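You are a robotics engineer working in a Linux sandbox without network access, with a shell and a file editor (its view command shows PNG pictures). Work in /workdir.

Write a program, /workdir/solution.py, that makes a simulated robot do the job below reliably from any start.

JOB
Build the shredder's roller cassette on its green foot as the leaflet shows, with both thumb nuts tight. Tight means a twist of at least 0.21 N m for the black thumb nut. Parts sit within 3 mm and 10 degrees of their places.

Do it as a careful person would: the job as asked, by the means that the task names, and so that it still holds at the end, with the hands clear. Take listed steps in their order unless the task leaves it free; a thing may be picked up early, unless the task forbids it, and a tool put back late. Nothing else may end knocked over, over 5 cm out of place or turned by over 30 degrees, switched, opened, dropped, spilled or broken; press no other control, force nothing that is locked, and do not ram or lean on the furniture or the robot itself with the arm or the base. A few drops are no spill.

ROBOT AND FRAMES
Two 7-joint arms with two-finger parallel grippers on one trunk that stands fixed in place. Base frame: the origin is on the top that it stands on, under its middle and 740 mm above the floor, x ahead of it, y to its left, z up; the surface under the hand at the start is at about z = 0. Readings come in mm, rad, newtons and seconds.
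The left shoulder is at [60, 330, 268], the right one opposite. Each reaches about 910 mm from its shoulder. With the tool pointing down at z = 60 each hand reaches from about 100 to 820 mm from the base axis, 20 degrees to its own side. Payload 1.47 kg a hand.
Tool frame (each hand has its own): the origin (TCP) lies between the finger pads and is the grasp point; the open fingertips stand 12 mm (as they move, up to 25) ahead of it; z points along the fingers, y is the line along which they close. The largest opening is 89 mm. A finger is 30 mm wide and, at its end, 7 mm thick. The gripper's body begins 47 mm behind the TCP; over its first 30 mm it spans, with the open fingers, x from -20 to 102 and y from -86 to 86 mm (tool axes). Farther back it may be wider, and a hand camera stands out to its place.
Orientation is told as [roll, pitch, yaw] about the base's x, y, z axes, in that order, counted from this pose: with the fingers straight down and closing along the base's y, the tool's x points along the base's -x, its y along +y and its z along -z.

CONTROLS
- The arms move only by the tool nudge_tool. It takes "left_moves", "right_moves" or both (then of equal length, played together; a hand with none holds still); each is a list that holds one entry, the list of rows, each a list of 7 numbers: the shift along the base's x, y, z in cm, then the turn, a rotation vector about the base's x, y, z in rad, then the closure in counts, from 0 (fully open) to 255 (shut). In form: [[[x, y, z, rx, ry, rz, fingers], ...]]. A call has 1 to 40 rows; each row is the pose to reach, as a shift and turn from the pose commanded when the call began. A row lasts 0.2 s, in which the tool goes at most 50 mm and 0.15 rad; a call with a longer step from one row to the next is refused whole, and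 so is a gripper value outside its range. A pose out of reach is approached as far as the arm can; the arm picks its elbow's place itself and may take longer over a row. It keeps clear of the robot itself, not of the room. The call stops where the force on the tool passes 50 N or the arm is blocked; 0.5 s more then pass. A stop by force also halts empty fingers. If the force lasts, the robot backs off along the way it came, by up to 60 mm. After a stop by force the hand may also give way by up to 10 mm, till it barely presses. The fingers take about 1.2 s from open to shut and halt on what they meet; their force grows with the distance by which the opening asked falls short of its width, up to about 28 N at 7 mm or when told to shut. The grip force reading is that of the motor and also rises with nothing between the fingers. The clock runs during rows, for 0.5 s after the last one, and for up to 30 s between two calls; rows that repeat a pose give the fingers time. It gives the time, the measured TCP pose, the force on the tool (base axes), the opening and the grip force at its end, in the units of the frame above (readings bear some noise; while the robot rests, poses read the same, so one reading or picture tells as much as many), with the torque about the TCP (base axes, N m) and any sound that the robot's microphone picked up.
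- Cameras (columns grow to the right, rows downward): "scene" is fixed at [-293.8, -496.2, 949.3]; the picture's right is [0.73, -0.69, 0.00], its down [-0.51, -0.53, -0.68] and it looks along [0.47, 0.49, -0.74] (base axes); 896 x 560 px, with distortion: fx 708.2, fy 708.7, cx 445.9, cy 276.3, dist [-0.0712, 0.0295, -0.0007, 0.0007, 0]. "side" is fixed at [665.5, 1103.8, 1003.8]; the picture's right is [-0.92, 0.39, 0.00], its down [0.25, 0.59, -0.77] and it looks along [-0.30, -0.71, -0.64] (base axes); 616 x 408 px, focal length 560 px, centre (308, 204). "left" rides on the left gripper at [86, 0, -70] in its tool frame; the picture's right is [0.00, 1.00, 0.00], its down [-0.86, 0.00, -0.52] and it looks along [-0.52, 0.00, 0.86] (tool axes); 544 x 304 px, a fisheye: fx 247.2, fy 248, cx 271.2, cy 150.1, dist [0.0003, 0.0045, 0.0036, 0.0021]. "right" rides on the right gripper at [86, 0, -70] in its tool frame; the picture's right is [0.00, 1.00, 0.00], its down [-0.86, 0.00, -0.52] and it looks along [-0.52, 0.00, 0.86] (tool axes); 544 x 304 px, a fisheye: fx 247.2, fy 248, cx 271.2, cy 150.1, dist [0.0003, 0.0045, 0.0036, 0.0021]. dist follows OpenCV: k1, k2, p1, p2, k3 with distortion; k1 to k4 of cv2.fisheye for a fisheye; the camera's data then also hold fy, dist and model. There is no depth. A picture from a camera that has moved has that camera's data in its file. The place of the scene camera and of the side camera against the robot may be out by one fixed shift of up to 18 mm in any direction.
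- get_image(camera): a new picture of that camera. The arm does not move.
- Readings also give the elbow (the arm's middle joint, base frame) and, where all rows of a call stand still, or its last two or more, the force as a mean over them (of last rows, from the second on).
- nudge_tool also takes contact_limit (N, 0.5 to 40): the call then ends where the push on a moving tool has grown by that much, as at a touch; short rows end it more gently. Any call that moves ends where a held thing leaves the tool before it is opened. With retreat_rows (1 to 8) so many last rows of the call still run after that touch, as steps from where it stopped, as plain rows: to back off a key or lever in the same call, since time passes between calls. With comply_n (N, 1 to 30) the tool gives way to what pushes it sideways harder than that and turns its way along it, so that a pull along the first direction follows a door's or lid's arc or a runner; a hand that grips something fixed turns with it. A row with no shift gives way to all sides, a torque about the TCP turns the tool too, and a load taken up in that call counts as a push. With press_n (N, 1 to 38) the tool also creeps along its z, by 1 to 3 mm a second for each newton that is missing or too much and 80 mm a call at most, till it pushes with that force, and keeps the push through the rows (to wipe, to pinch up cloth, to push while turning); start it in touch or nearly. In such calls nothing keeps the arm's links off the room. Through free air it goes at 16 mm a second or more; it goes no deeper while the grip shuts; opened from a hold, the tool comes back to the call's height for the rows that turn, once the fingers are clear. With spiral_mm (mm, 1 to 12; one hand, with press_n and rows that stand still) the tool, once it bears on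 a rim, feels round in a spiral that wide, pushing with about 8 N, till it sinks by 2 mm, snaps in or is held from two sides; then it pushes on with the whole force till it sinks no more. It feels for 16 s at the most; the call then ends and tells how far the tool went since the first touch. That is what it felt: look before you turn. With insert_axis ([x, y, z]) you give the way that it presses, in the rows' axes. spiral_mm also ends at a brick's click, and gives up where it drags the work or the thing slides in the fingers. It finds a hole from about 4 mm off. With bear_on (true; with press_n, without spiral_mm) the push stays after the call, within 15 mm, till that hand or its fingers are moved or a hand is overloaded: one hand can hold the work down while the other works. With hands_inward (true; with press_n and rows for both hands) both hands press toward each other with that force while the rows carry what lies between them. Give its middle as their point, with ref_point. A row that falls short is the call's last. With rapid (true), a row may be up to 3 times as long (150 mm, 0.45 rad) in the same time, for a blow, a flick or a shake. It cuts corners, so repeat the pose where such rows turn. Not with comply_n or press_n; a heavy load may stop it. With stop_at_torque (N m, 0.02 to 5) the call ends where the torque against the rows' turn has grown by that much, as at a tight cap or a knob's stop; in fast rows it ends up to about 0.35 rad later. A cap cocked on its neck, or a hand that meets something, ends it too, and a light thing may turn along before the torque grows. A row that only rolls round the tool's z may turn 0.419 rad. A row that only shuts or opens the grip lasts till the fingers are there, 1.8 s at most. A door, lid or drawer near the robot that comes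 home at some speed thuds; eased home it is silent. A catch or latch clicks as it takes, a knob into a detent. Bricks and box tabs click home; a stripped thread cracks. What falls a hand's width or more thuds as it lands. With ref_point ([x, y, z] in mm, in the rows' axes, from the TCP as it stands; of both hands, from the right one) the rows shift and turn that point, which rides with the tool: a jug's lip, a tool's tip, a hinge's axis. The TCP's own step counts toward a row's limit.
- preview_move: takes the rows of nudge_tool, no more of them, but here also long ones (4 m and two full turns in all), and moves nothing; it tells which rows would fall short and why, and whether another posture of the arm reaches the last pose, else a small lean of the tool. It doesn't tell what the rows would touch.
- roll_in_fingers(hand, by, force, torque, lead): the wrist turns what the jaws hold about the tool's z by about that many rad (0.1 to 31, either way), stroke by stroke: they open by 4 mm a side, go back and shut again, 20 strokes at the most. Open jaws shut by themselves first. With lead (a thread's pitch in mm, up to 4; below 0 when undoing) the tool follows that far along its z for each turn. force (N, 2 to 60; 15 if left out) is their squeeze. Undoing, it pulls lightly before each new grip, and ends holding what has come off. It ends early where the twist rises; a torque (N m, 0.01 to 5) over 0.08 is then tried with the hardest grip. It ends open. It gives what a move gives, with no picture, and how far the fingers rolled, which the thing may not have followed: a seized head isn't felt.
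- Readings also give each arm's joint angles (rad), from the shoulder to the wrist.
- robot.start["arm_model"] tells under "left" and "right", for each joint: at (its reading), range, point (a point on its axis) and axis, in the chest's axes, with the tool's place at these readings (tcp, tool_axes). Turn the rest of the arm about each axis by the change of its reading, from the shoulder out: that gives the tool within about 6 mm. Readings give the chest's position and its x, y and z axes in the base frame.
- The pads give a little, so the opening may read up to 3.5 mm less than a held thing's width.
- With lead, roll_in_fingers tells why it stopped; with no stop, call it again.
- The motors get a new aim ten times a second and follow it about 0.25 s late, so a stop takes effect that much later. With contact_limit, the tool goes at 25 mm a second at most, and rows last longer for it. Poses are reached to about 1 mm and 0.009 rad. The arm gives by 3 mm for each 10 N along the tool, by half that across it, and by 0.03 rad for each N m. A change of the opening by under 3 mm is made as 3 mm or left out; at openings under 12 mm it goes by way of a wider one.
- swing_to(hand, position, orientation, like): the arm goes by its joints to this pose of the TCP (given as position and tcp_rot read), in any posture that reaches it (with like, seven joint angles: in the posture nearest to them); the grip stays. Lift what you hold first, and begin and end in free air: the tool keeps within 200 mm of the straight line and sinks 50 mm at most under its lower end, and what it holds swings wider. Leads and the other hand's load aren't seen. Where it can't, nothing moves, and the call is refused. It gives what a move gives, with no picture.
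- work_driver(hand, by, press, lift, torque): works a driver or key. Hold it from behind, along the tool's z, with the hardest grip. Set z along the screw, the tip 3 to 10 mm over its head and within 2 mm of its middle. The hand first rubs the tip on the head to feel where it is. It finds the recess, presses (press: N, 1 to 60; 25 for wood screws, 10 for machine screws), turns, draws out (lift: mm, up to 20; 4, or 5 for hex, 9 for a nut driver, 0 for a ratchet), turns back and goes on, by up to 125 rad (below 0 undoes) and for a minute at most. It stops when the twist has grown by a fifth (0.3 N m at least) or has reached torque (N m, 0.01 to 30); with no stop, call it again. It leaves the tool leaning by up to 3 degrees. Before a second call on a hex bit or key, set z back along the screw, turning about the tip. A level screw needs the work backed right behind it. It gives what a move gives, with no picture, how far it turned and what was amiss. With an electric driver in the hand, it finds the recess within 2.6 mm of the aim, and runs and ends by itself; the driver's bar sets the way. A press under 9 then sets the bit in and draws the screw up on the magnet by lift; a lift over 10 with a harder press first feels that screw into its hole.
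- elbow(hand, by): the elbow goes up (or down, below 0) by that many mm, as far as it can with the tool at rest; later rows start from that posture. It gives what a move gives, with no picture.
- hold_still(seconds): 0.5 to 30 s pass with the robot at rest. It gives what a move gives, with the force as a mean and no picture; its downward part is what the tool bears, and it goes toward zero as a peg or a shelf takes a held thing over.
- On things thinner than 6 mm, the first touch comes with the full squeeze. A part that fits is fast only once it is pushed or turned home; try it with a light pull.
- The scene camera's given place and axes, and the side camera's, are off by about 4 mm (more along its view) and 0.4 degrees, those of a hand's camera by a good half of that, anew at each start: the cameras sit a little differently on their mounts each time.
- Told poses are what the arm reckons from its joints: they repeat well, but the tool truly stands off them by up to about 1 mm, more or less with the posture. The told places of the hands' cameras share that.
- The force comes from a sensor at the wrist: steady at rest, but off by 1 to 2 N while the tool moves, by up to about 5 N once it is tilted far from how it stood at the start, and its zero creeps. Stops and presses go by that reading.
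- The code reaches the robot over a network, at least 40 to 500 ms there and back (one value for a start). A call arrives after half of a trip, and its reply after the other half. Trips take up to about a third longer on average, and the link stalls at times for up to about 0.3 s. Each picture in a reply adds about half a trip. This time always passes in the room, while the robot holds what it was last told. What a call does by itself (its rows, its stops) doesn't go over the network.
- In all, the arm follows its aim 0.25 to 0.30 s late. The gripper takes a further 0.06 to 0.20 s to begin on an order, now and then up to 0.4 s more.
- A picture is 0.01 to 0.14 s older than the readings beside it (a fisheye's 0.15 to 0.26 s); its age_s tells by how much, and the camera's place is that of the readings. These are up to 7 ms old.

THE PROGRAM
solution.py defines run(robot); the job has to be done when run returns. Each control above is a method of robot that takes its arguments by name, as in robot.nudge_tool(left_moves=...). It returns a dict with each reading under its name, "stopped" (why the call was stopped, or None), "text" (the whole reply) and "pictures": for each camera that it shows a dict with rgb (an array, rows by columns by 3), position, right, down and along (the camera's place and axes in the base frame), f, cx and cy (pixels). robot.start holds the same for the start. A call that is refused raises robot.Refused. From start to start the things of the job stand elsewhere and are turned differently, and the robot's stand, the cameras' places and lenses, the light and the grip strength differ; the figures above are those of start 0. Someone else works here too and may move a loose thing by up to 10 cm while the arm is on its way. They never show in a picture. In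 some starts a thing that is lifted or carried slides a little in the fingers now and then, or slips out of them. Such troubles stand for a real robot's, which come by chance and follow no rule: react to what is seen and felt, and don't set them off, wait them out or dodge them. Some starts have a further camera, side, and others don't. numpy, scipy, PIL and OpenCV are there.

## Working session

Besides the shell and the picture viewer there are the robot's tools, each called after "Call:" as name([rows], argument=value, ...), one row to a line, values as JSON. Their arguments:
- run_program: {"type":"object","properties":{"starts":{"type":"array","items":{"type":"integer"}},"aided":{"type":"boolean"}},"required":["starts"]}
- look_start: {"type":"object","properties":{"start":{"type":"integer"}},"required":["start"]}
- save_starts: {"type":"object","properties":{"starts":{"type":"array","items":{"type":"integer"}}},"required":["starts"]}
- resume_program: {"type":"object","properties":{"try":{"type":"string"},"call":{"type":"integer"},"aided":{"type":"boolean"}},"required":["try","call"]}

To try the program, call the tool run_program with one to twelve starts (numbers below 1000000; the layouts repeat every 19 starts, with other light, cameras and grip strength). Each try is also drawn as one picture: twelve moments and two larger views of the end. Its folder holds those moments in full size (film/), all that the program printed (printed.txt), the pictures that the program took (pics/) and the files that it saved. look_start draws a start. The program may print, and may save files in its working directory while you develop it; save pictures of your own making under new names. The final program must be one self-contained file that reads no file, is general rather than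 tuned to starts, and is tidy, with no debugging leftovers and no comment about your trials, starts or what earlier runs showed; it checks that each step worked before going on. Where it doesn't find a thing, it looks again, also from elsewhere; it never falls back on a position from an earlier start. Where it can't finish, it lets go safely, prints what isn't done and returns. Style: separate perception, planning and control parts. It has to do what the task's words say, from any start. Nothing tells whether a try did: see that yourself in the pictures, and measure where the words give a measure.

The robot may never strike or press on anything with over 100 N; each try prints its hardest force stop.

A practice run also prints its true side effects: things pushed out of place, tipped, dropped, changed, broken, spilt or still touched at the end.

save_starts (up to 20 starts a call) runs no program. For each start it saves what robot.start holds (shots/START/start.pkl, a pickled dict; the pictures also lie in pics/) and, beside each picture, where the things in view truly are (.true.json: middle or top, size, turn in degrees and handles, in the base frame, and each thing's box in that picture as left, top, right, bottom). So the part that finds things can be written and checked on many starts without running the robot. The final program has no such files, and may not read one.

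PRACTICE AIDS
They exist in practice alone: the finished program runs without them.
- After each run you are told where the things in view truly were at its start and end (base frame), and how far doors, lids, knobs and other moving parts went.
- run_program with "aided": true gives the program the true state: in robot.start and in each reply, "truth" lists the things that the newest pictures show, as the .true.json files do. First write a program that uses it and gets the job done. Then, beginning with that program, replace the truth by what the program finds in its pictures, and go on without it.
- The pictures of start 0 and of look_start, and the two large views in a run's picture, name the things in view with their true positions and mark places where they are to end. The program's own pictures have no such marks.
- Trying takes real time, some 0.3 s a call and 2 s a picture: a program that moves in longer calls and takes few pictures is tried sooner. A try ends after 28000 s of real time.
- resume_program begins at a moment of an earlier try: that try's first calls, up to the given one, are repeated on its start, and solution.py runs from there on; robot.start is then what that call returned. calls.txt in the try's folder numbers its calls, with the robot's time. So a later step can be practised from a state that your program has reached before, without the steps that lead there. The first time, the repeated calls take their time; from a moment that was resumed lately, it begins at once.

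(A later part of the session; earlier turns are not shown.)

View /workdir/runs/047_start50/film.png

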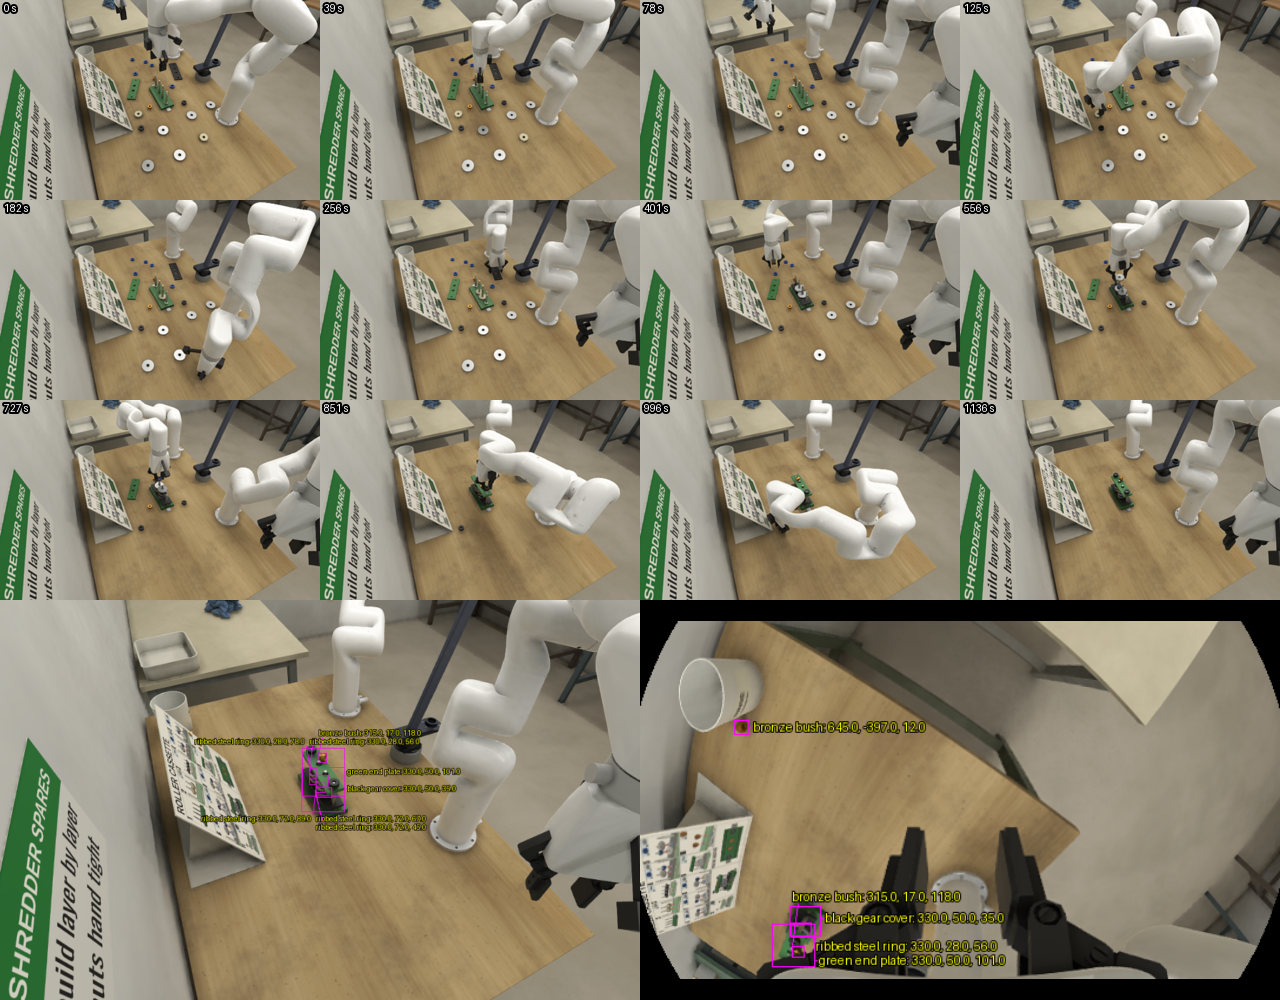

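```bash
cd /workdir && ls && ls runs | tail -20 && wc -l src/*.py
```

```text
dev
pics
runs
shots
solution.py
src
src_v1
src_v2
src_v3
src_v4
start0
tmp
040_start39
040_start40
040_start41
040_start42
046_start31
046_start38
046_start41
046_start42
047_start33
047_start38
047_start41
047_start42
047_start43
047_start44
047_start45
047_start46
047_start47
047_start48
047_start49
047_start50
  172 src/0_head.py
  143 src/1_picture.py
  163 src/2_fit.py
  338 src/3_find.py
  304 src/4_plan.py
  209 src/5_control.py
  490 src/6_job.py
 1819 total
```

```bash
cd /workdir && cat src/6_job.py
```

```text
# ================================================================== THE JOB

class Job:
    """Looks over the bench, then brings one part after the other to its seat."""

    def __init__(self, robot):
        self.link = Link(robot)
        self.arms = [Arm(self.link, side) for side in BASES]
        self.active = self.arms[0]
        self.bench = Bench()
        scene = Picture(robot.start["pictures"]["scene"])
        scene.sort_colours(scene.wood_tone())
        self.bench.note_wood(scene, doubt=30)
        for arm in self.arms:
            self.bench.note_wood(arm.picture(robot.start["pictures"][arm.side]))

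    # ---------------------------------------------------------------- getting about

    def other(self, arm):
        return self.arms[arm is self.arms[0]]

    def can_go(self, arm, way):
        return keeps_apart(way, self.other(arm)) and arm.can_follow(way)

    def go(self, arm, goal):
        way = route(Room(self.bench), arm, goal)
        if not keeps_apart(way, self.other(arm)):
            raise Mishap(f"the other arm is in the way of the {arm.side} hand")
        arm.travel(way)

    def descend(self, arm, goal):
        """Goes above a pose and feels its way down to it."""
        self.go(arm, raised(goal, CARRY_Z))
        if arm.feel_to(goal):
            raise Mishap(f"the {arm.side} hand met something on its way down")

    def try_going(self, arm, goal, margin=30):
        """Goes to a pose high above the bench unless that is out of reach or near a wall; tells which."""
        room = Room(self.bench)
        way = route(room, arm, goal)
        high = way[way[:, 2] > goal.z - 15]
        if room.clearance(high[len(high) // 3:], arm.shape) < margin or not self.can_go(arm, way):
            return False
        arm.travel(way)
        return True

    def carry(self, arm, ways):
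        """Follows the first of these ways that the arm can."""
        for way in ways:
            if self.can_go(arm, way):
                note("  carry", len(way), way[len(way) // 3, 2])  #D
                return arm.travel(way)
        raise Mishap(f"there is no way for the {arm.load.kind.name}")

    def park(self, arm):
        """Moves a hand as far to its own side as the room allows."""
        for bearing, radius in product(deg(np.arange(55, -45, -12)), (380, 290)):
            arm.parked = arm.parked or self.try_going(arm, arm.lookout(arm.sign * bearing, radius, 400, 0.1))
        note("  parked", arm.side, arm.parked, np.array(arm.pose[:2]))  #D

    def hand_over_to(self, arm):
        """Makes this arm the one at work, with the other one out of its way."""
        self.active.unflip()
        if not self.other(arm).parked:
            self.active = self.other(arm)
            self.park(self.active)
        self.active = arm

    # ---------------------------------------------------------------- looking

    def look(self, arm):
        picture = arm.look()
        self.bench.note_wood(picture)
        self.bench.note_parts(picture)
        return picture

    def survey(self, arm, radius):
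        """Pictures of the bench from around this arm's base, outward first and then inward."""
        for bearing, tilt in [*product((-20, 15, 50), [0.65]), *product((50, 15, -20, -55), [0.1]), (-55, 0.65)]:
            self.hand_over_to(arm)
            if self.try_going(arm, arm.lookout(arm.sign * deg(bearing), radius, 345, tilt)):
                yield self.look(arm)

    def nearest_arm(self, spot):
        """The arm that gets to a spot most easily, with the other one out of its way."""
        arm = min(self.arms, key=lambda arm: abs(apart(arm.base, spot) - 380) - 100 * (arm is self.active))
        self.hand_over_to(arm)
        return arm

    def look_around(self, spot):
        """Pictures that look down on a spot from both sides of it."""
        arm = self.nearest_arm(spot)
        bearing, radius = polar(arm.base, spot)
        for side in (-0.15, 0.15):
            for z, nearer in product((260, 345), (0, 70, 140)):
                if self.try_going(arm, arm.lookout(bearing + side, np.clip(radius, 290, 560) - nearer, z, 0.1)):
                    yield self.look(arm)
                    break

    def circle(self, arm, spot):
        """Close pictures of a spot with the wrist at several yaws."""
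        bearing, radius = polar(arm.base, spot)
        above = arm.base + np.clip(radius, 220, 660) * heading(bearing)
        return [arm.look() for twist in deg([60, 130, 200, 270])
                if self.try_going(arm, Pose(*above, CARRY_Z + 10, bearing + arm.sign * twist, 0), margin=10)]

    def examine(self, kind, spots):
        """Looks closely at one spot after the other until one shows a stray part; tells whether one did."""
        for spot in spots[:4]:
            pictures = self.circle(self.nearest_arm(spot), spot)
            if len(pictures) > 1 and self.bench.note_stray(pictures, kind, spot):
                note("  STRAY", kind.name, self.bench.loose[-1].place)  #D
                return True
        return False

    def track_down(self, kind, spot):
        """Finds a part that was missed, lost or let go near a spot, however it lies now."""
        spots = self.bench.suspects(list(self.look_around(spot)), kind)
        spots += [self.bench.foot] if apart(spot, self.bench.foot) < 220 else []
        self.examine(kind, sorted(spots, key=lambda near: apart(near, spot) + 150 * (near is self.bench.foot)))

    def gauge(self, arm):
        """Measures the foot, and this hand's camera against it, with the wrist at several yaws."""
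        foot, pictures = self.bench.foot, []
        for twist in (200, 130, 60, 270):
            self.go(arm, Pose(*foot[:2], CARRY_Z + 10, polar(arm.base, foot)[0] + arm.sign * deg(twist), 0))
            pictures.append(arm.look())
        foot, mount, agreement = calibrate(pictures, foot)
        note("gauge", arm.side, foot[:2], np.degrees(foot[3]), mount, agreement)  #D
        if agreement < 0.5:
            raise Mishap("the foot could not be measured")
        arm.foot, arm.mount = foot, mount
        self.bench.note_foot(foot)
        for picture in pictures:
            self.bench.note_wood(picture.remounted(arm.mount))
            self.bench.note_parts(picture.remounted(arm.mount))

    def get_to_know(self, arm):
        """Surveys the bench with this arm, anew from other places until the foot is found and measured."""
        for radius in (400, 320, 480):
            try:
                feet = [foot for foot in map(find_foot, self.survey(arm, radius)) if foot is not None]
                if self.other(arm).foot is None:
                    if not feet:
                        raise Mishap("the foot is not in sight")
                    self.bench.note_foot(min(feet, key=lambda foot: sum(apart(foot, other) for other in feet)))
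                return self.gauge(arm)
            except Mishap as mishap:
                print(f"Looking again, as {mishap}.")
        raise Mishap("the foot was not found")

    def search_for(self, kind):
        """Looks over the bench again, each time from other places, until one more such part shows."""
        if self.examine(kind, [part.place for part in self.bench.parts(kind, certain=False) if part.sightings > 1]):
            return
        for radius, arm in product((380, 290, 490), (self.active, self.other(self.active))):
            if self.examine(kind, self.bench.suspects(list(self.survey(arm, radius)), kind)):
                return
        self.examine(kind, [self.bench.foot])

    # ---------------------------------------------------------------- taking a part

    def best_choice(self, kind):
        """A part of this kind and a grasp for it that its arm can really get to, or None. Strays come first."""
        rooms = [(part, Room(self.bench, without=part)) for part in self.bench.parts(kind)]
        for _ in range(12):
            failed = [pose for arm in self.arms for pose in arm.failed_grasps]
            options = [(grasp.cost + 1.5 * (arm is not self.active)
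                        + (40 if part.flat else 20 * sum(apart(pose, part.place) < 40 for pose in failed)), part, grasp)
                       for (part, room), arm in product(rooms, self.arms) if (grasp := best_grasp(room, arm, part))]
            if not options:
                break
            _, part, grasp = min(options, key=lambda option: option[0])
            self.hand_over_to(grasp.arm)
            if self.can_go(grasp.arm, [*route(Room(self.bench), grasp.arm, backed(grasp.pose, HOVER)), grasp.pose]):
                return part, grasp
            grasp.arm.failed_grasps.append(grasp.pose)
            note("  unreachable", grasp.arm.side, np.array(grasp.pose))  #D
        return None

    def choose(self, kind):
        """The best choice; failing that, after a search; and last, feeling a little way into unseen space."""
        choice = self.best_choice(kind)
        if choice is None:
            self.search_for(kind)
            choice = self.best_choice(kind)
        for margin in (25, 40, 55, 70):
            if choice is None:
                note("  margin", margin)  #D
                for part in self.bench.parts(kind):
                    self.bench.note_low(kind, part.place, margin)
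                choice = self.best_choice(kind)
        if choice is None:
            raise Mishap(f"no {kind.name} is in sight and in reach")
        return choice

    def close_in(self, part, grasp):
        """Goes above a part and measures it there; gives the part and the grasp as they are now."""
        arm, kind = grasp.arm, part.kind
        arm.opening = grasp.opening
        for _ in range(3):
            self.descend(arm, backed(grasp.pose, HOVER))
            if not part.flat:
                return part, grasp
            picture = self.look(arm)
            seen = [near for near in self.bench.parts(kind) if near.flat and apart(near.place, part.place) < 14]
            place = fit_on_bench(picture, kind, seen[0].place)[0] if seen else None
            if place is None:
                raise Mishap(f"the {kind.name} is no longer where it was")
            part, aimed = seen[0], grasp.pose
            part.place = place
            grasp = best_grasp(Room(self.bench, without=part), arm, part, like=aimed)
            if grasp is None:
                raise Mishap(f"there is no room around the {kind.name}")
            note("  closer", place, np.array(grasp.pose), grasp.opening, grasp.cost)  #D
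            if apart(grasp.pose, aimed) < 12 and abs(grasp.pose.yaw - aimed.yaw) < 0.4:
                return part, grasp
        raise Mishap(f"the {kind.name} could not be measured")

    def grip(self, grasp, kind, place):
        """Comes down on a part and grips it."""
        arm = grasp.arm
        arm.opening = grasp.opening
        arm.travel(line(arm.pose, backed(grasp.pose, 35)))
        arm.settle(backed(grasp.pose, 35))
        arm.feel_to(grasp.pose)
        if arm.pose.z > grasp.pose.z + 2.5:
            raise Mishap(f"the fingers did not get down to the {kind.name}")
        arm.fingers(kind.width - 10)
        note("  grip", arm.read("opening"), arm.read("gripper_force"), np.subtract(arm.pose, grasp.pose))  #D
        if not arm.holds(kind):
            raise Mishap(f"the fingers missed the {kind.name}")
        arm.load = Load(kind, arm.pose, place)
        arm.load.aside = 0

    def set_down(self, arm):
        """Puts the load on a free stretch of the bench, and gives the part as it should lie there."""
        self.carry(arm, ways_to_bench(Room(self.bench), arm))
        arm.feel_to(arm.pose._replace(z=-arm.load.rise - 3), 4)
        part = Part(arm.load.kind, arm.load.place(arm.pose) * (1, 1, 0, 1, 0, 0), 300, 2)
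        self.bench.loose.append(part)
        arm.let_go(12)
        arm.travel(line(arm.pose, backed(arm.pose, 35)))
        return part

    def take(self, kind):
        """Gets a part of this kind squarely into a hand, by way of a free spot if it lies awkwardly."""
        for _ in range(6):
            part, grasp = self.choose(kind)
            try:
                part, grasp = self.close_in(part, grasp)
                self.grip(grasp, kind, part.place)
            except Mishap:
                grasp.arm.failed_grasps.append(grasp.pose)
                self.bench.doubt(kind, part.place)
                raise
            self.bench.loose.remove(part)
            if grasp.down_at is None:
                return grasp.arm
            if part.flat:
                self.set_down(grasp.arm).certain = True
            else:
                note("  righting", np.array(grasp.pose), grasp.down_at, grasp.cost)  #D
                grasp.arm.load.carry_at(grasp.down_at)
                self.track_down(kind, self.set_down(grasp.arm).place)
        raise Mishap(f"the {kind.name} could not be taken squarely")

    # ---------------------------------------------------------------- seating a part

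    def measure_load(self, arm):
        """Measures where the load sits in the fingers; gives the height of its underside."""
        kind, pose = arm.load.kind, arm.pose
        place = fit_in_hand(arm.look(), kind, arm.load.place(pose), pose.yaw) if arm.holds(kind) else None
        if place is None:
            raise Mishap(f"the {kind.name} is no longer in the hand as it was")
        arm.load = Load(kind, pose, place)
        return place[2]

    def thread_on(self, arm, seat):
        """Carries the load to its pins and threads it on."""
        top = POST_TOP if seat.kind.length or seat.kind is NUT else SHAFT_TOP
        self.carry(arm, ways_to_pins(Room(self.bench), arm, pose_over(arm, seat, POST_TOP + 12)))
        for _ in range(3):
            self.measure_load(arm)
            arm.settle(pose_over(arm, seat, POST_TOP + 5))
            if not arm.feel_to(pose_over(arm, seat, top - 9), TOUCH / 2, slow_at=[top - arm.load.rise]):
                return
            note("  at top", arm.underside)  #D
            if arm.underside > top - 5:
                arm.feel_for_hole()
            if arm.underside < top - 16 or arm.underside < top - 4 and self.measure_load(arm) < top - 4:
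                return
            arm.travel(line(arm.pose, pose_over(arm, seat, POST_TOP + 12)))
        raise Mishap(f"the {seat.kind.name} does not go onto its pins")

    def lead_down(self, arm, seat):
        """Takes the load down its pins as far as the hand can go. The cover would jam if let go early."""
        goal = arm.pose._replace(z=max(seat.z + 1 - arm.load.rise, LOWEST_OVER_PINS))
        if arm.pose.z > goal.z and arm.feel_to(goal, slow_at=[HEXAGON_TOP - arm.load.rise]) and seat.kind is COVER:
            arm.feel_for_hole()
        note("  lowered", arm.underside, np.subtract(arm.pose, goal))  #D

    def inspect(self, arm, seat):
        """The place of a part in this seat or above it, or None. Unless it plainly sits there, more views decide."""
        home = seat_place(arm.foot, seat)
        yaw = arm.foot[3] + np.pi if seat.kind.length else arm.seat_yaw
        self.go(arm, arm.wound(Pose(*home[:2], CARRY_Z + 10, yaw, 0)))
        pictures = [self.look(arm)]
        place, agreement = fit_on_pins(pictures, arm.foot, seat)
        if agreement < PLAIN or place[2] > seat.z + SEATED:
            place, agreement = fit_on_pins(pictures + self.circle(arm, home), arm.foot, seat)
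        return place if agreement > 0.5 else None

    def grip_on_pins(self, arm, seat, place):
        pose = grasp_pose(seat.kind, place, arm.seat_yaw)
        self.grip(Grasp(arm, pose, round(seat.kind.width + 12), None, 0), seat.kind, place)

    def touch(self, poses_for, opening, limit, part=None):
        """Brings the fingertips of either hand down on the work at one of several poses; gives that arm."""
        room = Room(self.bench, without=part)
        options = [(arm.strain(pose) + 1.5 * (arm is not self.active), arm, pose) for arm in self.arms
                   for pose in poses_for(arm) if room.clearance([pose], hand_points(opening)) > 0]
        for _, arm, pose in sorted(options, key=lambda option: option[0]):
            self.hand_over_to(arm)
            above = pose._replace(z=pose.z + 28)
            if self.can_go(arm, [*route(room, arm, above), pose]):
                arm.opening = opening
                with arm.attempt(pose):
                    self.go(arm, above)
                    arm.settle(above)
                    arm.feel_to(pose, limit)
                note("  touched", arm.side, np.array(pose), np.subtract(arm.pose, pose), arm.read("contact_force"))  #D
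                return arm
        raise Mishap("the part that hangs on the pins cannot be reached")

    def graze(self, part, side):
        """Turns a round part on its shaft, as far as its play goes, by a light push on its rim; gives the arm."""
        arm = self.touch(partial(grazing_poses, part=part, side=side), 0, TOUCH, part)
        inward = np.r_[arm.foot[:2] - part.place[:2], 0, 0, 0] / SHAFT_Y
        start = arm.pose  #D
        arm.feel_to(Pose(*arm.pose + 19 * inward), TOUCH, slow_at=[arm.pose.z])
        note("  grazed", apart(arm.pose, start), arm.read("contact_force"))  #D
        arm.travel(line(arm.pose, arm.pose - 2 * inward))
        return arm

    def help_down(self, seat, place, turn):
        """Helps a part that hangs above its seat.

        A bar has jammed askew and is pressed level. A round part is gripped and turned or felt into
        place; too far down for that, it is grazed. A gear on its mate's teeth drops as the mate turns.
        """
        arm = self.active
        if seat.kind.length:
            arm = self.touch(partial(pressing_poses, seat=seat, place=place), ASTRIDE, 2 * TOUCH)
        elif grasp_pose(seat.kind, place, 0).z < LOWEST_OVER_PINS:
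            on_mate = seat.kind is GEAR and self.bench.built and abs(place[2] - seat.z - GEAR.height) < SEATED
            arm = self.graze(self.bench.built[0] if on_mate else Part(seat.kind, place), turn)
        else:
            self.grip_on_pins(arm, seat, place)
            return arm.twist(turn, 0.05) if seat.kind.hexagon else arm.feel_for_hole()
        arm.travel(line(arm.pose, raised(arm.pose, CARRY_Z)))
        arm.opening = FULL_OPENING

    def work_down(self, seat):
        """Lets the load down, and helps it on for as long as it is seen to hang above its seat."""
        for turn in deg([7, -14, 21, -28, 35, -42, 50, -25]):
            arm = self.active
            if arm.load:
                self.lead_down(arm, seat)
                arm.let_go(8)
            place = self.inspect(arm, seat)
            if place is None:
                raise Mishap(f"the {seat.kind.name} is not on its pins")
            if place[2] < seat.z + SEATED:
                return
            note("HANGS", place[2] - seat.z)  #D
            self.help_down(seat, place, turn)
        raise Mishap(f"the {seat.kind.name} does not go down to its seat")

    def wind_back(self, arm, seat, angle):
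        """Lets go of the nut, turns the wrist to this angle before the middle of its range and grips again."""
        stud = seat_place(arm.foot, seat)
        arm.let_go(10)
        goal = Pose(*stud[:2], max(arm.pose.z, seat.z + 4 + fingertip(NUT.width)), arm.middle_yaw(stud) + angle, 0)
        arm.travel(line(arm.pose, arm.pose._replace(yaw=goal.yaw), turn_step=0.38))
        arm.settle(goal)
        unloaded = arm.read("torque")[2]
        arm.fingers(0)
        if not arm.holds(NUT):
            raise Mishap("the thumb nut left its stud")
        return unloaded

    def screw_down(self, arm, seat):
        """Runs the held nut down its stud, stroke by stroke, until it meets the end plate."""
        arm.fingers(0)
        for _ in range(16):
            home = arm.twist(arm.pose.yaw - arm.middle_yaw(arm.pose) + STROKE / 2, 0.2, press_n=3, stop_at_torque=0.1)
            note("  stroke", home, arm.pose.z)  #D
            if home:
                return
            self.wind_back(arm, seat, STROKE / 2)
        raise Mishap("the thumb nut does not run down")

    def tighten(self, arm, seat):
        """Turns the nut on slowly until the wrist feels the twist. It aims high, and lower if the pads slip."""
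        for aim in TIGHT + np.array([0.09, 0.06, 0.04, 0.04, 0.03, 0.03, 0.02, 0.02, 0.01, 0.01]):
            unloaded = self.wind_back(arm, seat, 1)
            reached = arm.twist(1.9, 0.05, stop_at_torque=max(0.05, float(aim + unloaded - arm.read("torque")[2])))
            note("  twist", aim, reached, unloaded, arm.read("gripper_force"))  #D
            if reached:
                break
        arm.let_go(10)
        place = self.inspect(arm, seat)
        if not reached or place is None or place[2] > seat.z + SEATED:
            raise Mishap("the thumb nut is not tight on the end plate")
        print(f"A thumb nut is tightened to {aim:.2f} N m.")

    # ---------------------------------------------------------------- the whole

    def come_clear(self, arm):
        """Lifts the hand clear. What it holds stays on the pins if it is on them, or else goes on the bench."""
        if arm.load and arm.holds(arm.load.kind):
            if not self.bench.is_taken(np.array(arm.pose)):
                self.set_down(arm)
            elif arm.underside > SHAFT_TOP - 2:
                arm.travel(line(arm.pose, raised(arm.pose, POST_TOP + 14 - arm.load.rise)))
                self.set_down(arm)
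        arm.let_go(10)
        arm.travel(line(arm.pose, raised(arm.pose, CARRY_Z)))

    def take_stock(self, arm, seat, threaded):
        """After a mishap: looks at where it happened, and gives the place of a part on the seat's pins, if any."""
        spot = arm.pose
        self.come_clear(arm)
        place = self.inspect(arm, seat) if threaded or apart(spot, arm.foot) < 150 else None
        if place is None:
            self.track_down(seat.kind, spot)
        return place

    def fill(self, seat):
        """Brings a part to this seat, again and again if need be, until it is seen to sit there."""
        threaded = False
        for attempt in range(10):
            note("STEP", seat.kind.name, seat.y, seat.z, self.link.reading["time"])  #D
            try:
                place = self.take_stock(self.active, seat, threaded) if attempt else None
                if place is None:
                    self.thread_on(self.take(seat.kind), seat)
                elif seat.kind is NUT:
                    self.grip_on_pins(self.active, seat, place)
                threaded = True
                if seat.kind is NUT:
                    self.screw_down(self.active, seat)
                    self.tighten(self.active, seat)
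                else:
                    self.work_down(seat)
                self.bench.built.append(Part(seat.kind, seat_place(self.active.foot, seat)))
                return
            except Mishap as mishap:
                print(f"Trying again, as {mishap}.")
        raise Mishap(f"the {seat.kind.name} could not be seated")

    def build(self):
        for arm in self.arms:
            self.get_to_know(arm)
        for part in self.bench.loose:
            part.certain = part.sightings > 1
        note("KNOWN", [(p.kind.name, *p.place[:2].round().astype(int).tolist(), p.sightings) for p in self.bench.loose])  #D
        for seat in leaflet():
            self.fill(seat)

    def stand_down(self):
        """Leaves both hands empty and clear of the work."""
        for step in (self.come_clear, self.park):
            try:
                step(self.active)
            except Mishap as mishap:
                print(f"The {self.active.side} hand may not be clear, as {mishap}.")


def run(robot):
    job = Job(robot)
    try:
        job.build()
        print("The cassette is built and both thumb nuts are tight.")
    except Exception as trouble:  # whatever went wrong, the hands still have to let go
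        note(traceback.format_exc())  #D
        missing = [seat.kind.name for seat in leaflet()[len(job.bench.built):]]
        print(f"Not done, as {trouble}. Still to be fitted: {', '.join(missing)}.")
    job.stand_down()
```

```bash
cd /workdir && cat src/0_head.py src/5_control.py
```

```text
"""Builds the shredder's roller cassette on its green foot, as the leaflet shows.

The file has four parts: perception (pictures to poses), planning (poses to grasps and
paths), control (the arms) and the job, which strings them together. Units are mm, rad and N.
"""
import copy
from collections import namedtuple
from contextlib import contextmanager
from dataclasses import dataclass
from functools import cache, cached_property, partial
from itertools import chain, islice, product

import cv2
import numpy as np
from scipy import ndimage
from scipy.spatial.transform import Rotation

deg = np.radians

# ------------------------------------------------------------------ the parts and the leaflet

# Colours are flags: a middling grey counts both as bright and as black.
UNSEEN, WOOD, BRIGHT, BLACK, BLUE, GREEN, BRONZE, OTHER = 0, 1, 2, 4, 8, 16, 32, 64

# width is the size across the jaws; a kind with a length is a flat bar along its own y, with
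# bores for the shafts and holes for the posts; below its waist a kind has only a narrower neck.
Kind = namedtuple("Kind", "name colour width height bore waist neck length hole hexagon", defaults=(0, 0, 0, 0, False))
GEAR = Kind("gear", BRIGHT, 48.4, 12, 12.9, hexagon=True)
RING = Kind("ring", BRIGHT, 55, 11, 13.5, hexagon=True)
SPACER = Kind("spacer", BLUE, 29.3, 11, 14.9)
BUSH = Kind("bush", BRONZE, 23.4, 18, 10.7, waist=9, neck=16)
NUT = Kind("thumb nut", BLACK, 28.5, 17.7, 9.4, waist=7, neck=17)
COVER = Kind("gear cover", BLACK, 54, 8, 16, length=180, hole=15)
PLATE = Kind("end plate", GREEN, 50, 10, 16.5, length=180, hole=9.5)
FOOT = Kind("foot", GREEN, 78.8, 18, 0, length=188.8)
DISCS, BARS = (GEAR, RING, SPACER, BUSH, NUT), (COVER, PLATE)

# The foot's frame: x runs away from the label, y to the left as seen from the label's side.
FOOT_HALF = np.array([39.4, 94.4])
FOOT_TOP = 18
SHAFT_Y, SHAFT_TOP = 22, 117.5
POST_Y, POST_TOP = 75, 121
HEXAGON_TOP = 95
PINS = [(SHAFT_Y, 4.9, SHAFT_TOP), (POST_Y, 3.9, POST_TOP)]

# A seat: where along the foot a part goes, the height of its underside, and its turn there.
Seat = namedtuple("Seat", "kind y z turn")


def leaflet():
    """The seats in the order of the leaflet's steps."""
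    flats = {SHAFT_Y: deg(30), -SHAFT_Y: deg(40)}
    seats = [Seat(GEAR, y, FOOT_TOP, flats[y]) for y in (SHAFT_Y, -SHAFT_Y)]
    seats.append(Seat(COVER, 0, 31, 0))
    for layer in range(5):
        y, z = SHAFT_Y * (-1) ** layer, 39 + RING.height * layer
        seats += [Seat(RING, y, z, flats[y]), Seat(SPACER, -y, z, 0)]
    seats.append(Seat(PLATE, 0, 96, 0))
    seats += [Seat(BUSH, y, 97, 0) for y in (SHAFT_Y, -SHAFT_Y)]
    return seats + [Seat(NUT, y, 106, 0) for y in (POST_Y, -POST_Y)]


# ------------------------------------------------------------------ the robot and its ways

BASES = {"left": (60.0, 330.0), "right": (60.0, -330.0)}
FULL_OPENING = 88.7
SHOULDER_Z, WRIST_LENGTH = 268, 247
USUAL_JOINTS = (-0.4, 0, 2, 0, 1.5, 0)
TOOL_DOWN = np.diag([-1.0, 1.0, -1.0])
MOUNT_DOUBT = np.array([5, 5, 5, 1, 1, 1])
# The gripper's body and its camera: from and to along the tool's x, half-width, start behind the TCP.
HAND_BLOCKS = [(-22, 22, 52, 47), (-40, 40, 52, 65), (-58, -30, 18, 75), (20, 112, 25, 62), (100, 130, 25, 90),
               (-50, 50, 50, 170)]
# The middles of balls that cover the hand, and how far they keep from those of the other arm.
HAND_BALLS = np.array([(0, 35, -25), (0, -35, -25), (75, 0, -85), (0, 0, -90), (0, 0, -170), (0, 0, -250)])
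ARMS_APART = 155

# An upright body: its middle, yaw and half-sizes, the radius that rounds it off, and its top.
Body = namedtuple("Body", "x y yaw half_x half_y rounding top")
STAND = [Body(*base, 0, 0, 0, radius, top) for base in BASES.values() for radius, top in ((65, 13), (56, 330))] + [
    Body(0, 0, 0, 0, 0, 50, 125), Body(-15, 0, 0, 90, 28, 0, 125), Body(-100, 0, 0, 100, 0, 30, np.inf)]

STEP, TURN_STEP = 44, 0.135     # the most that a row shifts and turns the hand
CARRY_Z = 165                   # the TCP's height at which the fingers pass over the pins
OVER_PARTS = 32                 # the height at which a load passes over the loose parts
LOWEST_OVER_PINS = 77           # the TCP's height at which the gripper's body still clears them
TALL = 290                      # nothing that stands on the bench is taken to be taller
HOVER = 62                      # how far before its grasp the hand looks at a part
TOUCH = 8                       # the push that counts as meeting something
SEATED = 3.5                    # a part seen no higher than this above its seat sits on it
PLAIN = 0.7                     # the share of a part's edges that one picture has to bear out for that
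STROKE = 4.8                    # one turn of the wrist on a nut
TILT_RANGE = (-0.6, 0.9)        # how far the hand can tilt with its fingertips on the bench
ASTRIDE = 24                    # the opening at which the fingers pass on both sides of a post
TIGHT = 0.21                    # N m

# ------------------------------------------------------------------ geometry

# A pose of a hand: the TCP, the yaw, and the tilt about the closing line (camera up is positive).
Pose = namedtuple("Pose", "x y z yaw tilt")
# A place of a thing: x, y and z of its underside, its yaw, and its lean about the base's x and y.
X, Y, Z, YAW, LEAN_X, LEAN_Y = np.eye(6)


def wrap(angle, period=2 * np.pi):
    return (angle + period / 2) % period - period / 2


def heading(angle):
    return np.stack([np.cos(angle), np.sin(angle)], -1)


def apart(first, second, axes=2):
    return np.linalg.norm(np.subtract(first[:axes], second[:axes]))


def tool_axes(pose):
    return TOOL_DOWN @ Rotation.from_euler("yz", [pose[4], pose[3]]).as_matrix().T


def from_tool(points, pose):
    return points @ tool_axes(pose) + pose[:3]


def to_tool(points, pose):
    return (points - pose[:3]) @ tool_axes(pose).T


def box_distance(points, box):
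    """The level distance from points to a box given by its middle, yaw and half-sizes."""
    local = (points - np.array(box[:2])) @ heading(box[2] + np.array([0, np.pi / 2])).T
    return np.linalg.norm(np.maximum(abs(local) - box[3:5], 0), axis=-1)


def turn_of(places):
    places = np.asarray(places, float)
    return (Rotation.from_rotvec(places[..., [4, 5, 3]] * (1, 1, 0))
            * Rotation.from_rotvec(places[..., [4, 5, 3]] * (0, 0, 1))).as_matrix()


def blocks_of(kind, place):
    """Points on the edges of the one or two convex blocks that make up a thing at this place."""
    plan = heading(deg(np.arange(0, 360, 15)))
    if kind.length:
        plan = plan / abs(plan).max(1, keepdims=True) * (1, kind.length / kind.width)
    sizes = [(kind.width, kind.waist, kind.height), (kind.neck, 0, kind.waist)][:1 + bool(kind.waist)]
    blocks = [[(*point * width / 2, z) for z in ends for point in plan] for width, *ends in sizes]
    return np.array(blocks) @ turn_of(place).T + place[:3]


def body_of(kind, place):
    points = np.vstack(blocks_of(kind, place))
    size = (kind.width / 2, kind.length / 2, 0) if kind.length else (0, 0, kind.width / 2)
    return Body(*points.mean(0)[:2], place[3], *size, points[:, 2].max())


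def seat_place(foot, seat):
    return foot + np.array([*seat.y * heading(foot[3] + np.pi / 2), seat.z, seat.turn, 0, 0])


def fingertip(opening):
    """How far ahead of the TCP the fingertips stand at this opening."""
    return np.sqrt(55 ** 2 - (opening / 2 - 8.9) ** 2) - 30.04


def finger_outline(opening):
    """Corners (y, z) of one finger and of its linkage in the tool frame, and their half-widths."""
    y, z = opening / 2, fingertip(opening)
    knee = (55.7 + 0.34 * opening, -36 - 0.36 * opening)
    return [([(y, z), (y + 7, z), (y + 7, z - 12), (y, z - 12)], 16),
            ([(y, z - 9), (y + 13, z - 9), (y + 14, z - 50), (y, z - 50)], 16),
            ([(y + 6, z - 36), (y + 24, z - 38), knee, (knee[0], knee[1] - 16), (20, -60)], 13)]
# ================================================================== CONTROL

class Mishap(Exception):
    """A step did not work out; the job looks anew and tries again."""


class Link:
    """The robot, together with its newest readings."""

    def __init__(self, robot):
        self.robot = robot
        self.reading = robot.start

    def call(self, control, **arguments):
        """Moves the robot and tells why it stopped early, if it did."""
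        try:
            self.reading = getattr(self.robot, control)(**arguments)
        except self.robot.Refused as refusal:
            raise Mishap(f"the robot refused a move ({refusal})") from refusal
        return self.reading["stopped"]


class Arm:
    """One arm with its gripper and its hand camera."""

    def __init__(self, link, side):
        self.link, self.side = link, side
        self.sign = 1 if side == "left" else -1
        self.base = np.array(BASES[side])
        self.opening = FULL_OPENING
        self.mount = np.zeros(6)
        self.wood = None
        self.foot = None
        self.load = None
        self.parked = False
        self.failed_grasps = []

    def read(self, name):
        return np.array(self.link.reading[f"{self.side}_{name}"], float)

    @property
    def pose(self):
        """The measured pose, with the yaw counted on through full turns as the wrist has them."""
        position, (_, tilt, yaw) = self.read("position"), self.read("tcp_rot")
        wrist = self.middle_yaw(position) + self.sign * self.read("joint angles")[[4, 6]].sum()
        return Pose(*position, wrist + wrap(yaw - wrist), tilt)

    @property
    def shape(self):
        """Points on the hand and its load, in the tool frame."""
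        points = hand_points(round(max(self.opening, self.read("opening").item())))
        return np.vstack([points, self.load.shape]) if self.load else points

    @property
    def balls(self):
        """The middles of balls that cover the whole arm."""
        hand, elbow = from_tool(HAND_BALLS, self.pose), self.read("elbow")
        return np.vstack([hand, np.linspace([*self.base, SHOULDER_Z], elbow, 6), np.linspace(elbow, hand[-1], 7)])

    @property
    def seat_yaw(self):
        """The yaw at which the fingers close across the row of pins."""
        return self.wound(Pose(*self.foot[:3], self.foot[3] + self.sign * np.pi / 2, 0)).yaw

    @property
    def underside(self):
        return self.pose.z + self.load.rise

    def middle_yaw(self, point):
        """The yaw over this point with the wrist in the middle of its range."""
        return polar(self.base, point)[0] + self.sign * np.pi

    def wound(self, pose):
        """The same pose with its yaw counted within the wrist's range."""
        middle = self.middle_yaw(pose)
        return pose._replace(yaw=middle + wrap(pose.yaw - middle))

    def lookout(self, bearing, radius, z, tilt):
        """A pose around the arm's base with the camera on the outer side."""
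        return Pose(*self.base + radius * heading(bearing), z, bearing + self.sign * np.pi, tilt)

    def strain(self, pose):
        """How awkward a pose is for this arm; infinite where it is out of reach. A straight wrist may flip."""
        wrist = backed(pose, WRIST_LENGTH)
        twist, radius = abs(pose.yaw - self.middle_yaw(pose)), apart(self.base, wrist)
        if twist > deg(155) or not 215 < radius < 690:
            return np.inf
        crowding = max(0, 330 - apart(self.base * (1, -1), pose)) / 10
        stretch = max(0, 240 - radius) / 20 + max(0, radius - 560) / 30
        forearm_slant = radius / 1200 + wrist.z / 340 - 0.63
        straightening = 12 * max(0, 0.2 + pose.tilt * np.cos(twist) - forearm_slant)
        failures = sum(2 + np.cos(pose.yaw - old.yaw) for old in self.failed_grasps
                       if apart(pose, old) < 20 and abs(pose.tilt - old.tilt) < 0.1)
        return (twist / 2) ** 4 / 2 + crowding + stretch + straightening + 2 * failures

    @contextmanager
    def attempt(self, pose):
        """Keeps a pose in mind as a failure unless the work at it runs through."""
        self.failed_grasps.append(pose)
        yield
        self.failed_grasps.pop()

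    def picture(self, data):
        picture = Picture(data).remounted(self.mount)
        picture.hide_hand(self.pose, self.read("opening"))
        if self.wood is None:
            self.wood = picture.wood_tone()
        picture.sort_colours(self.wood)
        return picture

    def look(self):
        return self.picture(self.link.robot.get_image(camera=self.side)["pictures"][self.side])

    def rows(self, poses, origin=None):
        """The rows that lead through these poses, from the measured pose or from a given one."""
        poses = np.array(poses)
        position, turn = self.read("position"), Rotation.from_euler("xyz", self.read("tcp_rot"))
        if origin is not None:
            position, turn = origin[:3], Rotation.from_euler("yz", origin[[4, 3]])
        turns = (Rotation.from_euler("yz", poses[:, [4, 3]]) * turn.inv()).as_rotvec()
        for before, after in zip(turns, turns[1:]):
            if before @ after < 0 and np.linalg.norm(before) > 2:
                after *= 1 - 2 * np.pi / np.linalg.norm(after)
        return self.with_fingers(np.c_[(poses[:, :3] - position) / 10, turns])

    def with_fingers(self, moves):
        closure = np.clip((FULL_OPENING - self.opening) / 0.349, 0, 255)
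        return {f"{self.side}_moves": [[[*map(float, move), float(closure)] for move in moves]]}

    def can_follow(self, poses):
        sparse = np.array(poses)[::-(len(poses) // 20 + 1)][::-1]
        return "would fall short" not in self.link.robot.preview_move(**self.rows(sparse))["text"]

    def follow(self, poses, **guards):
        """Goes through the poses and tells why it stopped early, if it did."""
        self.parked = False
        for first in range(0, len(poses), 40):
            rows = self.rows(poses[first:first + 40], poses[first - 1] if first else None)
            stopped = self.link.call("nudge_tool", **rows, **guards)
            if stopped:
                return stopped
        return None

    def travel(self, poses):
        """Goes through free air, and makes sure of having arrived."""
        stopped = self.follow(np.vstack([poses, poses[-1:]]))
        if not stopped and 6 < apart(self.pose, poses[-1], 3) < 30:
            stopped = self.follow(line(self.pose, poses[-1]))
        if stopped or apart(self.pose, poses[-1], 3) > 6 or abs(wrap(self.pose.yaw - poses[-1][3])) > 0.1:
            raise Mishap(f"the {self.side} hand did not get where it was sent ({stopped})")

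    def unflip(self):
        """Swings a wrist that has flipped over back into its usual posture, high above the foot."""
        if abs(self.read("joint angles")[4]) > 2 and self.foot is not None:
            self.follow(line(self.pose, raised(self.pose, TALL)))
            bearing = polar(self.base, self.foot)[0]
            goal = self.lookout(bearing, 330, 400, 0.1)
            note("  UNFLIP", np.array(self.pose), self.read("joint angles"))  #D
            if self.pose.z > POST_TOP + 100:
                self.link.call("swing_to", hand=self.side, position=[*map(float, goal[:3])],
                               orientation=[0, goal.tilt, float(wrap(goal.yaw))],
                               like=[-self.sign * float(bearing), *USUAL_JOINTS])

    def settle(self, goal):
        """Closes in on a pose near by until the readings agree with it."""
        for _ in range(4):
            if apart(self.pose, goal) < 0.6 and abs(self.pose.z - goal.z) < 1 and abs(self.pose.yaw - goal.yaw) < 0.012:
                return
            self.travel(line(self.pose, goal) if apart(self.pose, goal, 3) > 8 or abs(self.pose.yaw - goal.yaw) > 0.1
                        else np.array([goal]))

    def feel_to(self, goal, limit=TOUCH, slow_at=()):
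        """Goes straight to a pose, slowest near the given heights; tells whether something stopped it."""
        start, length, gone = self.pose, apart(self.pose, goal, 3), [0]
        while gone[-1] < length:
            z = start.z + (goal.z - start.z) * gone[-1] / length
            gone.append(min(length, gone[-1] + (1.5 if any(-5 < z - level < 6 for level in slow_at) else 4)))
        poses = start + np.outer(gone[1:] + [length], np.subtract(goal, start) / max(length, 1e-6))
        stopped = self.follow(poses, contact_limit=limit)
        if stopped and self.load and not self.holds(self.load.kind):
            raise Mishap(f"the {self.load.kind.name} left the fingers")
        return stopped is not None

    def fingers(self, opening):
        self.opening = opening
        self.link.call("nudge_tool", **self.with_fingers([np.zeros(6)]))

    def holds(self, kind):
        return abs(self.read("opening") - kind.width + 1) < 4

    def let_go(self, spare):
        self.load = None
        self.fingers(min(FULL_OPENING, self.read("opening") + spare))

    def feel_for_hole(self):
        """Lets the load, which bears on its pin, feel round in a spiral until it sinks."""
        self.link.call("nudge_tool", **self.with_fingers([np.zeros(6)] * 2), press_n=5, spiral_mm=4)
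        note("  spiral", self.underside, self.read("contact_force"))  #D

    def twist(self, angle, step, **guards):
        """Turns the hand clockwise about the upright; tells whether the torque stopped it."""
        angles = np.linspace(0, angle, int(np.ceil(abs(angle) / step)) + 1)[1:]
        rows = self.with_fingers([(0, 0, 0, 0, 0, -turn) for turn in angles])
        stopped = self.link.call("nudge_tool", **rows, **guards)
        if stopped and "torque" not in stopped:
            raise Mishap(stopped)
        return stopped is not None
```

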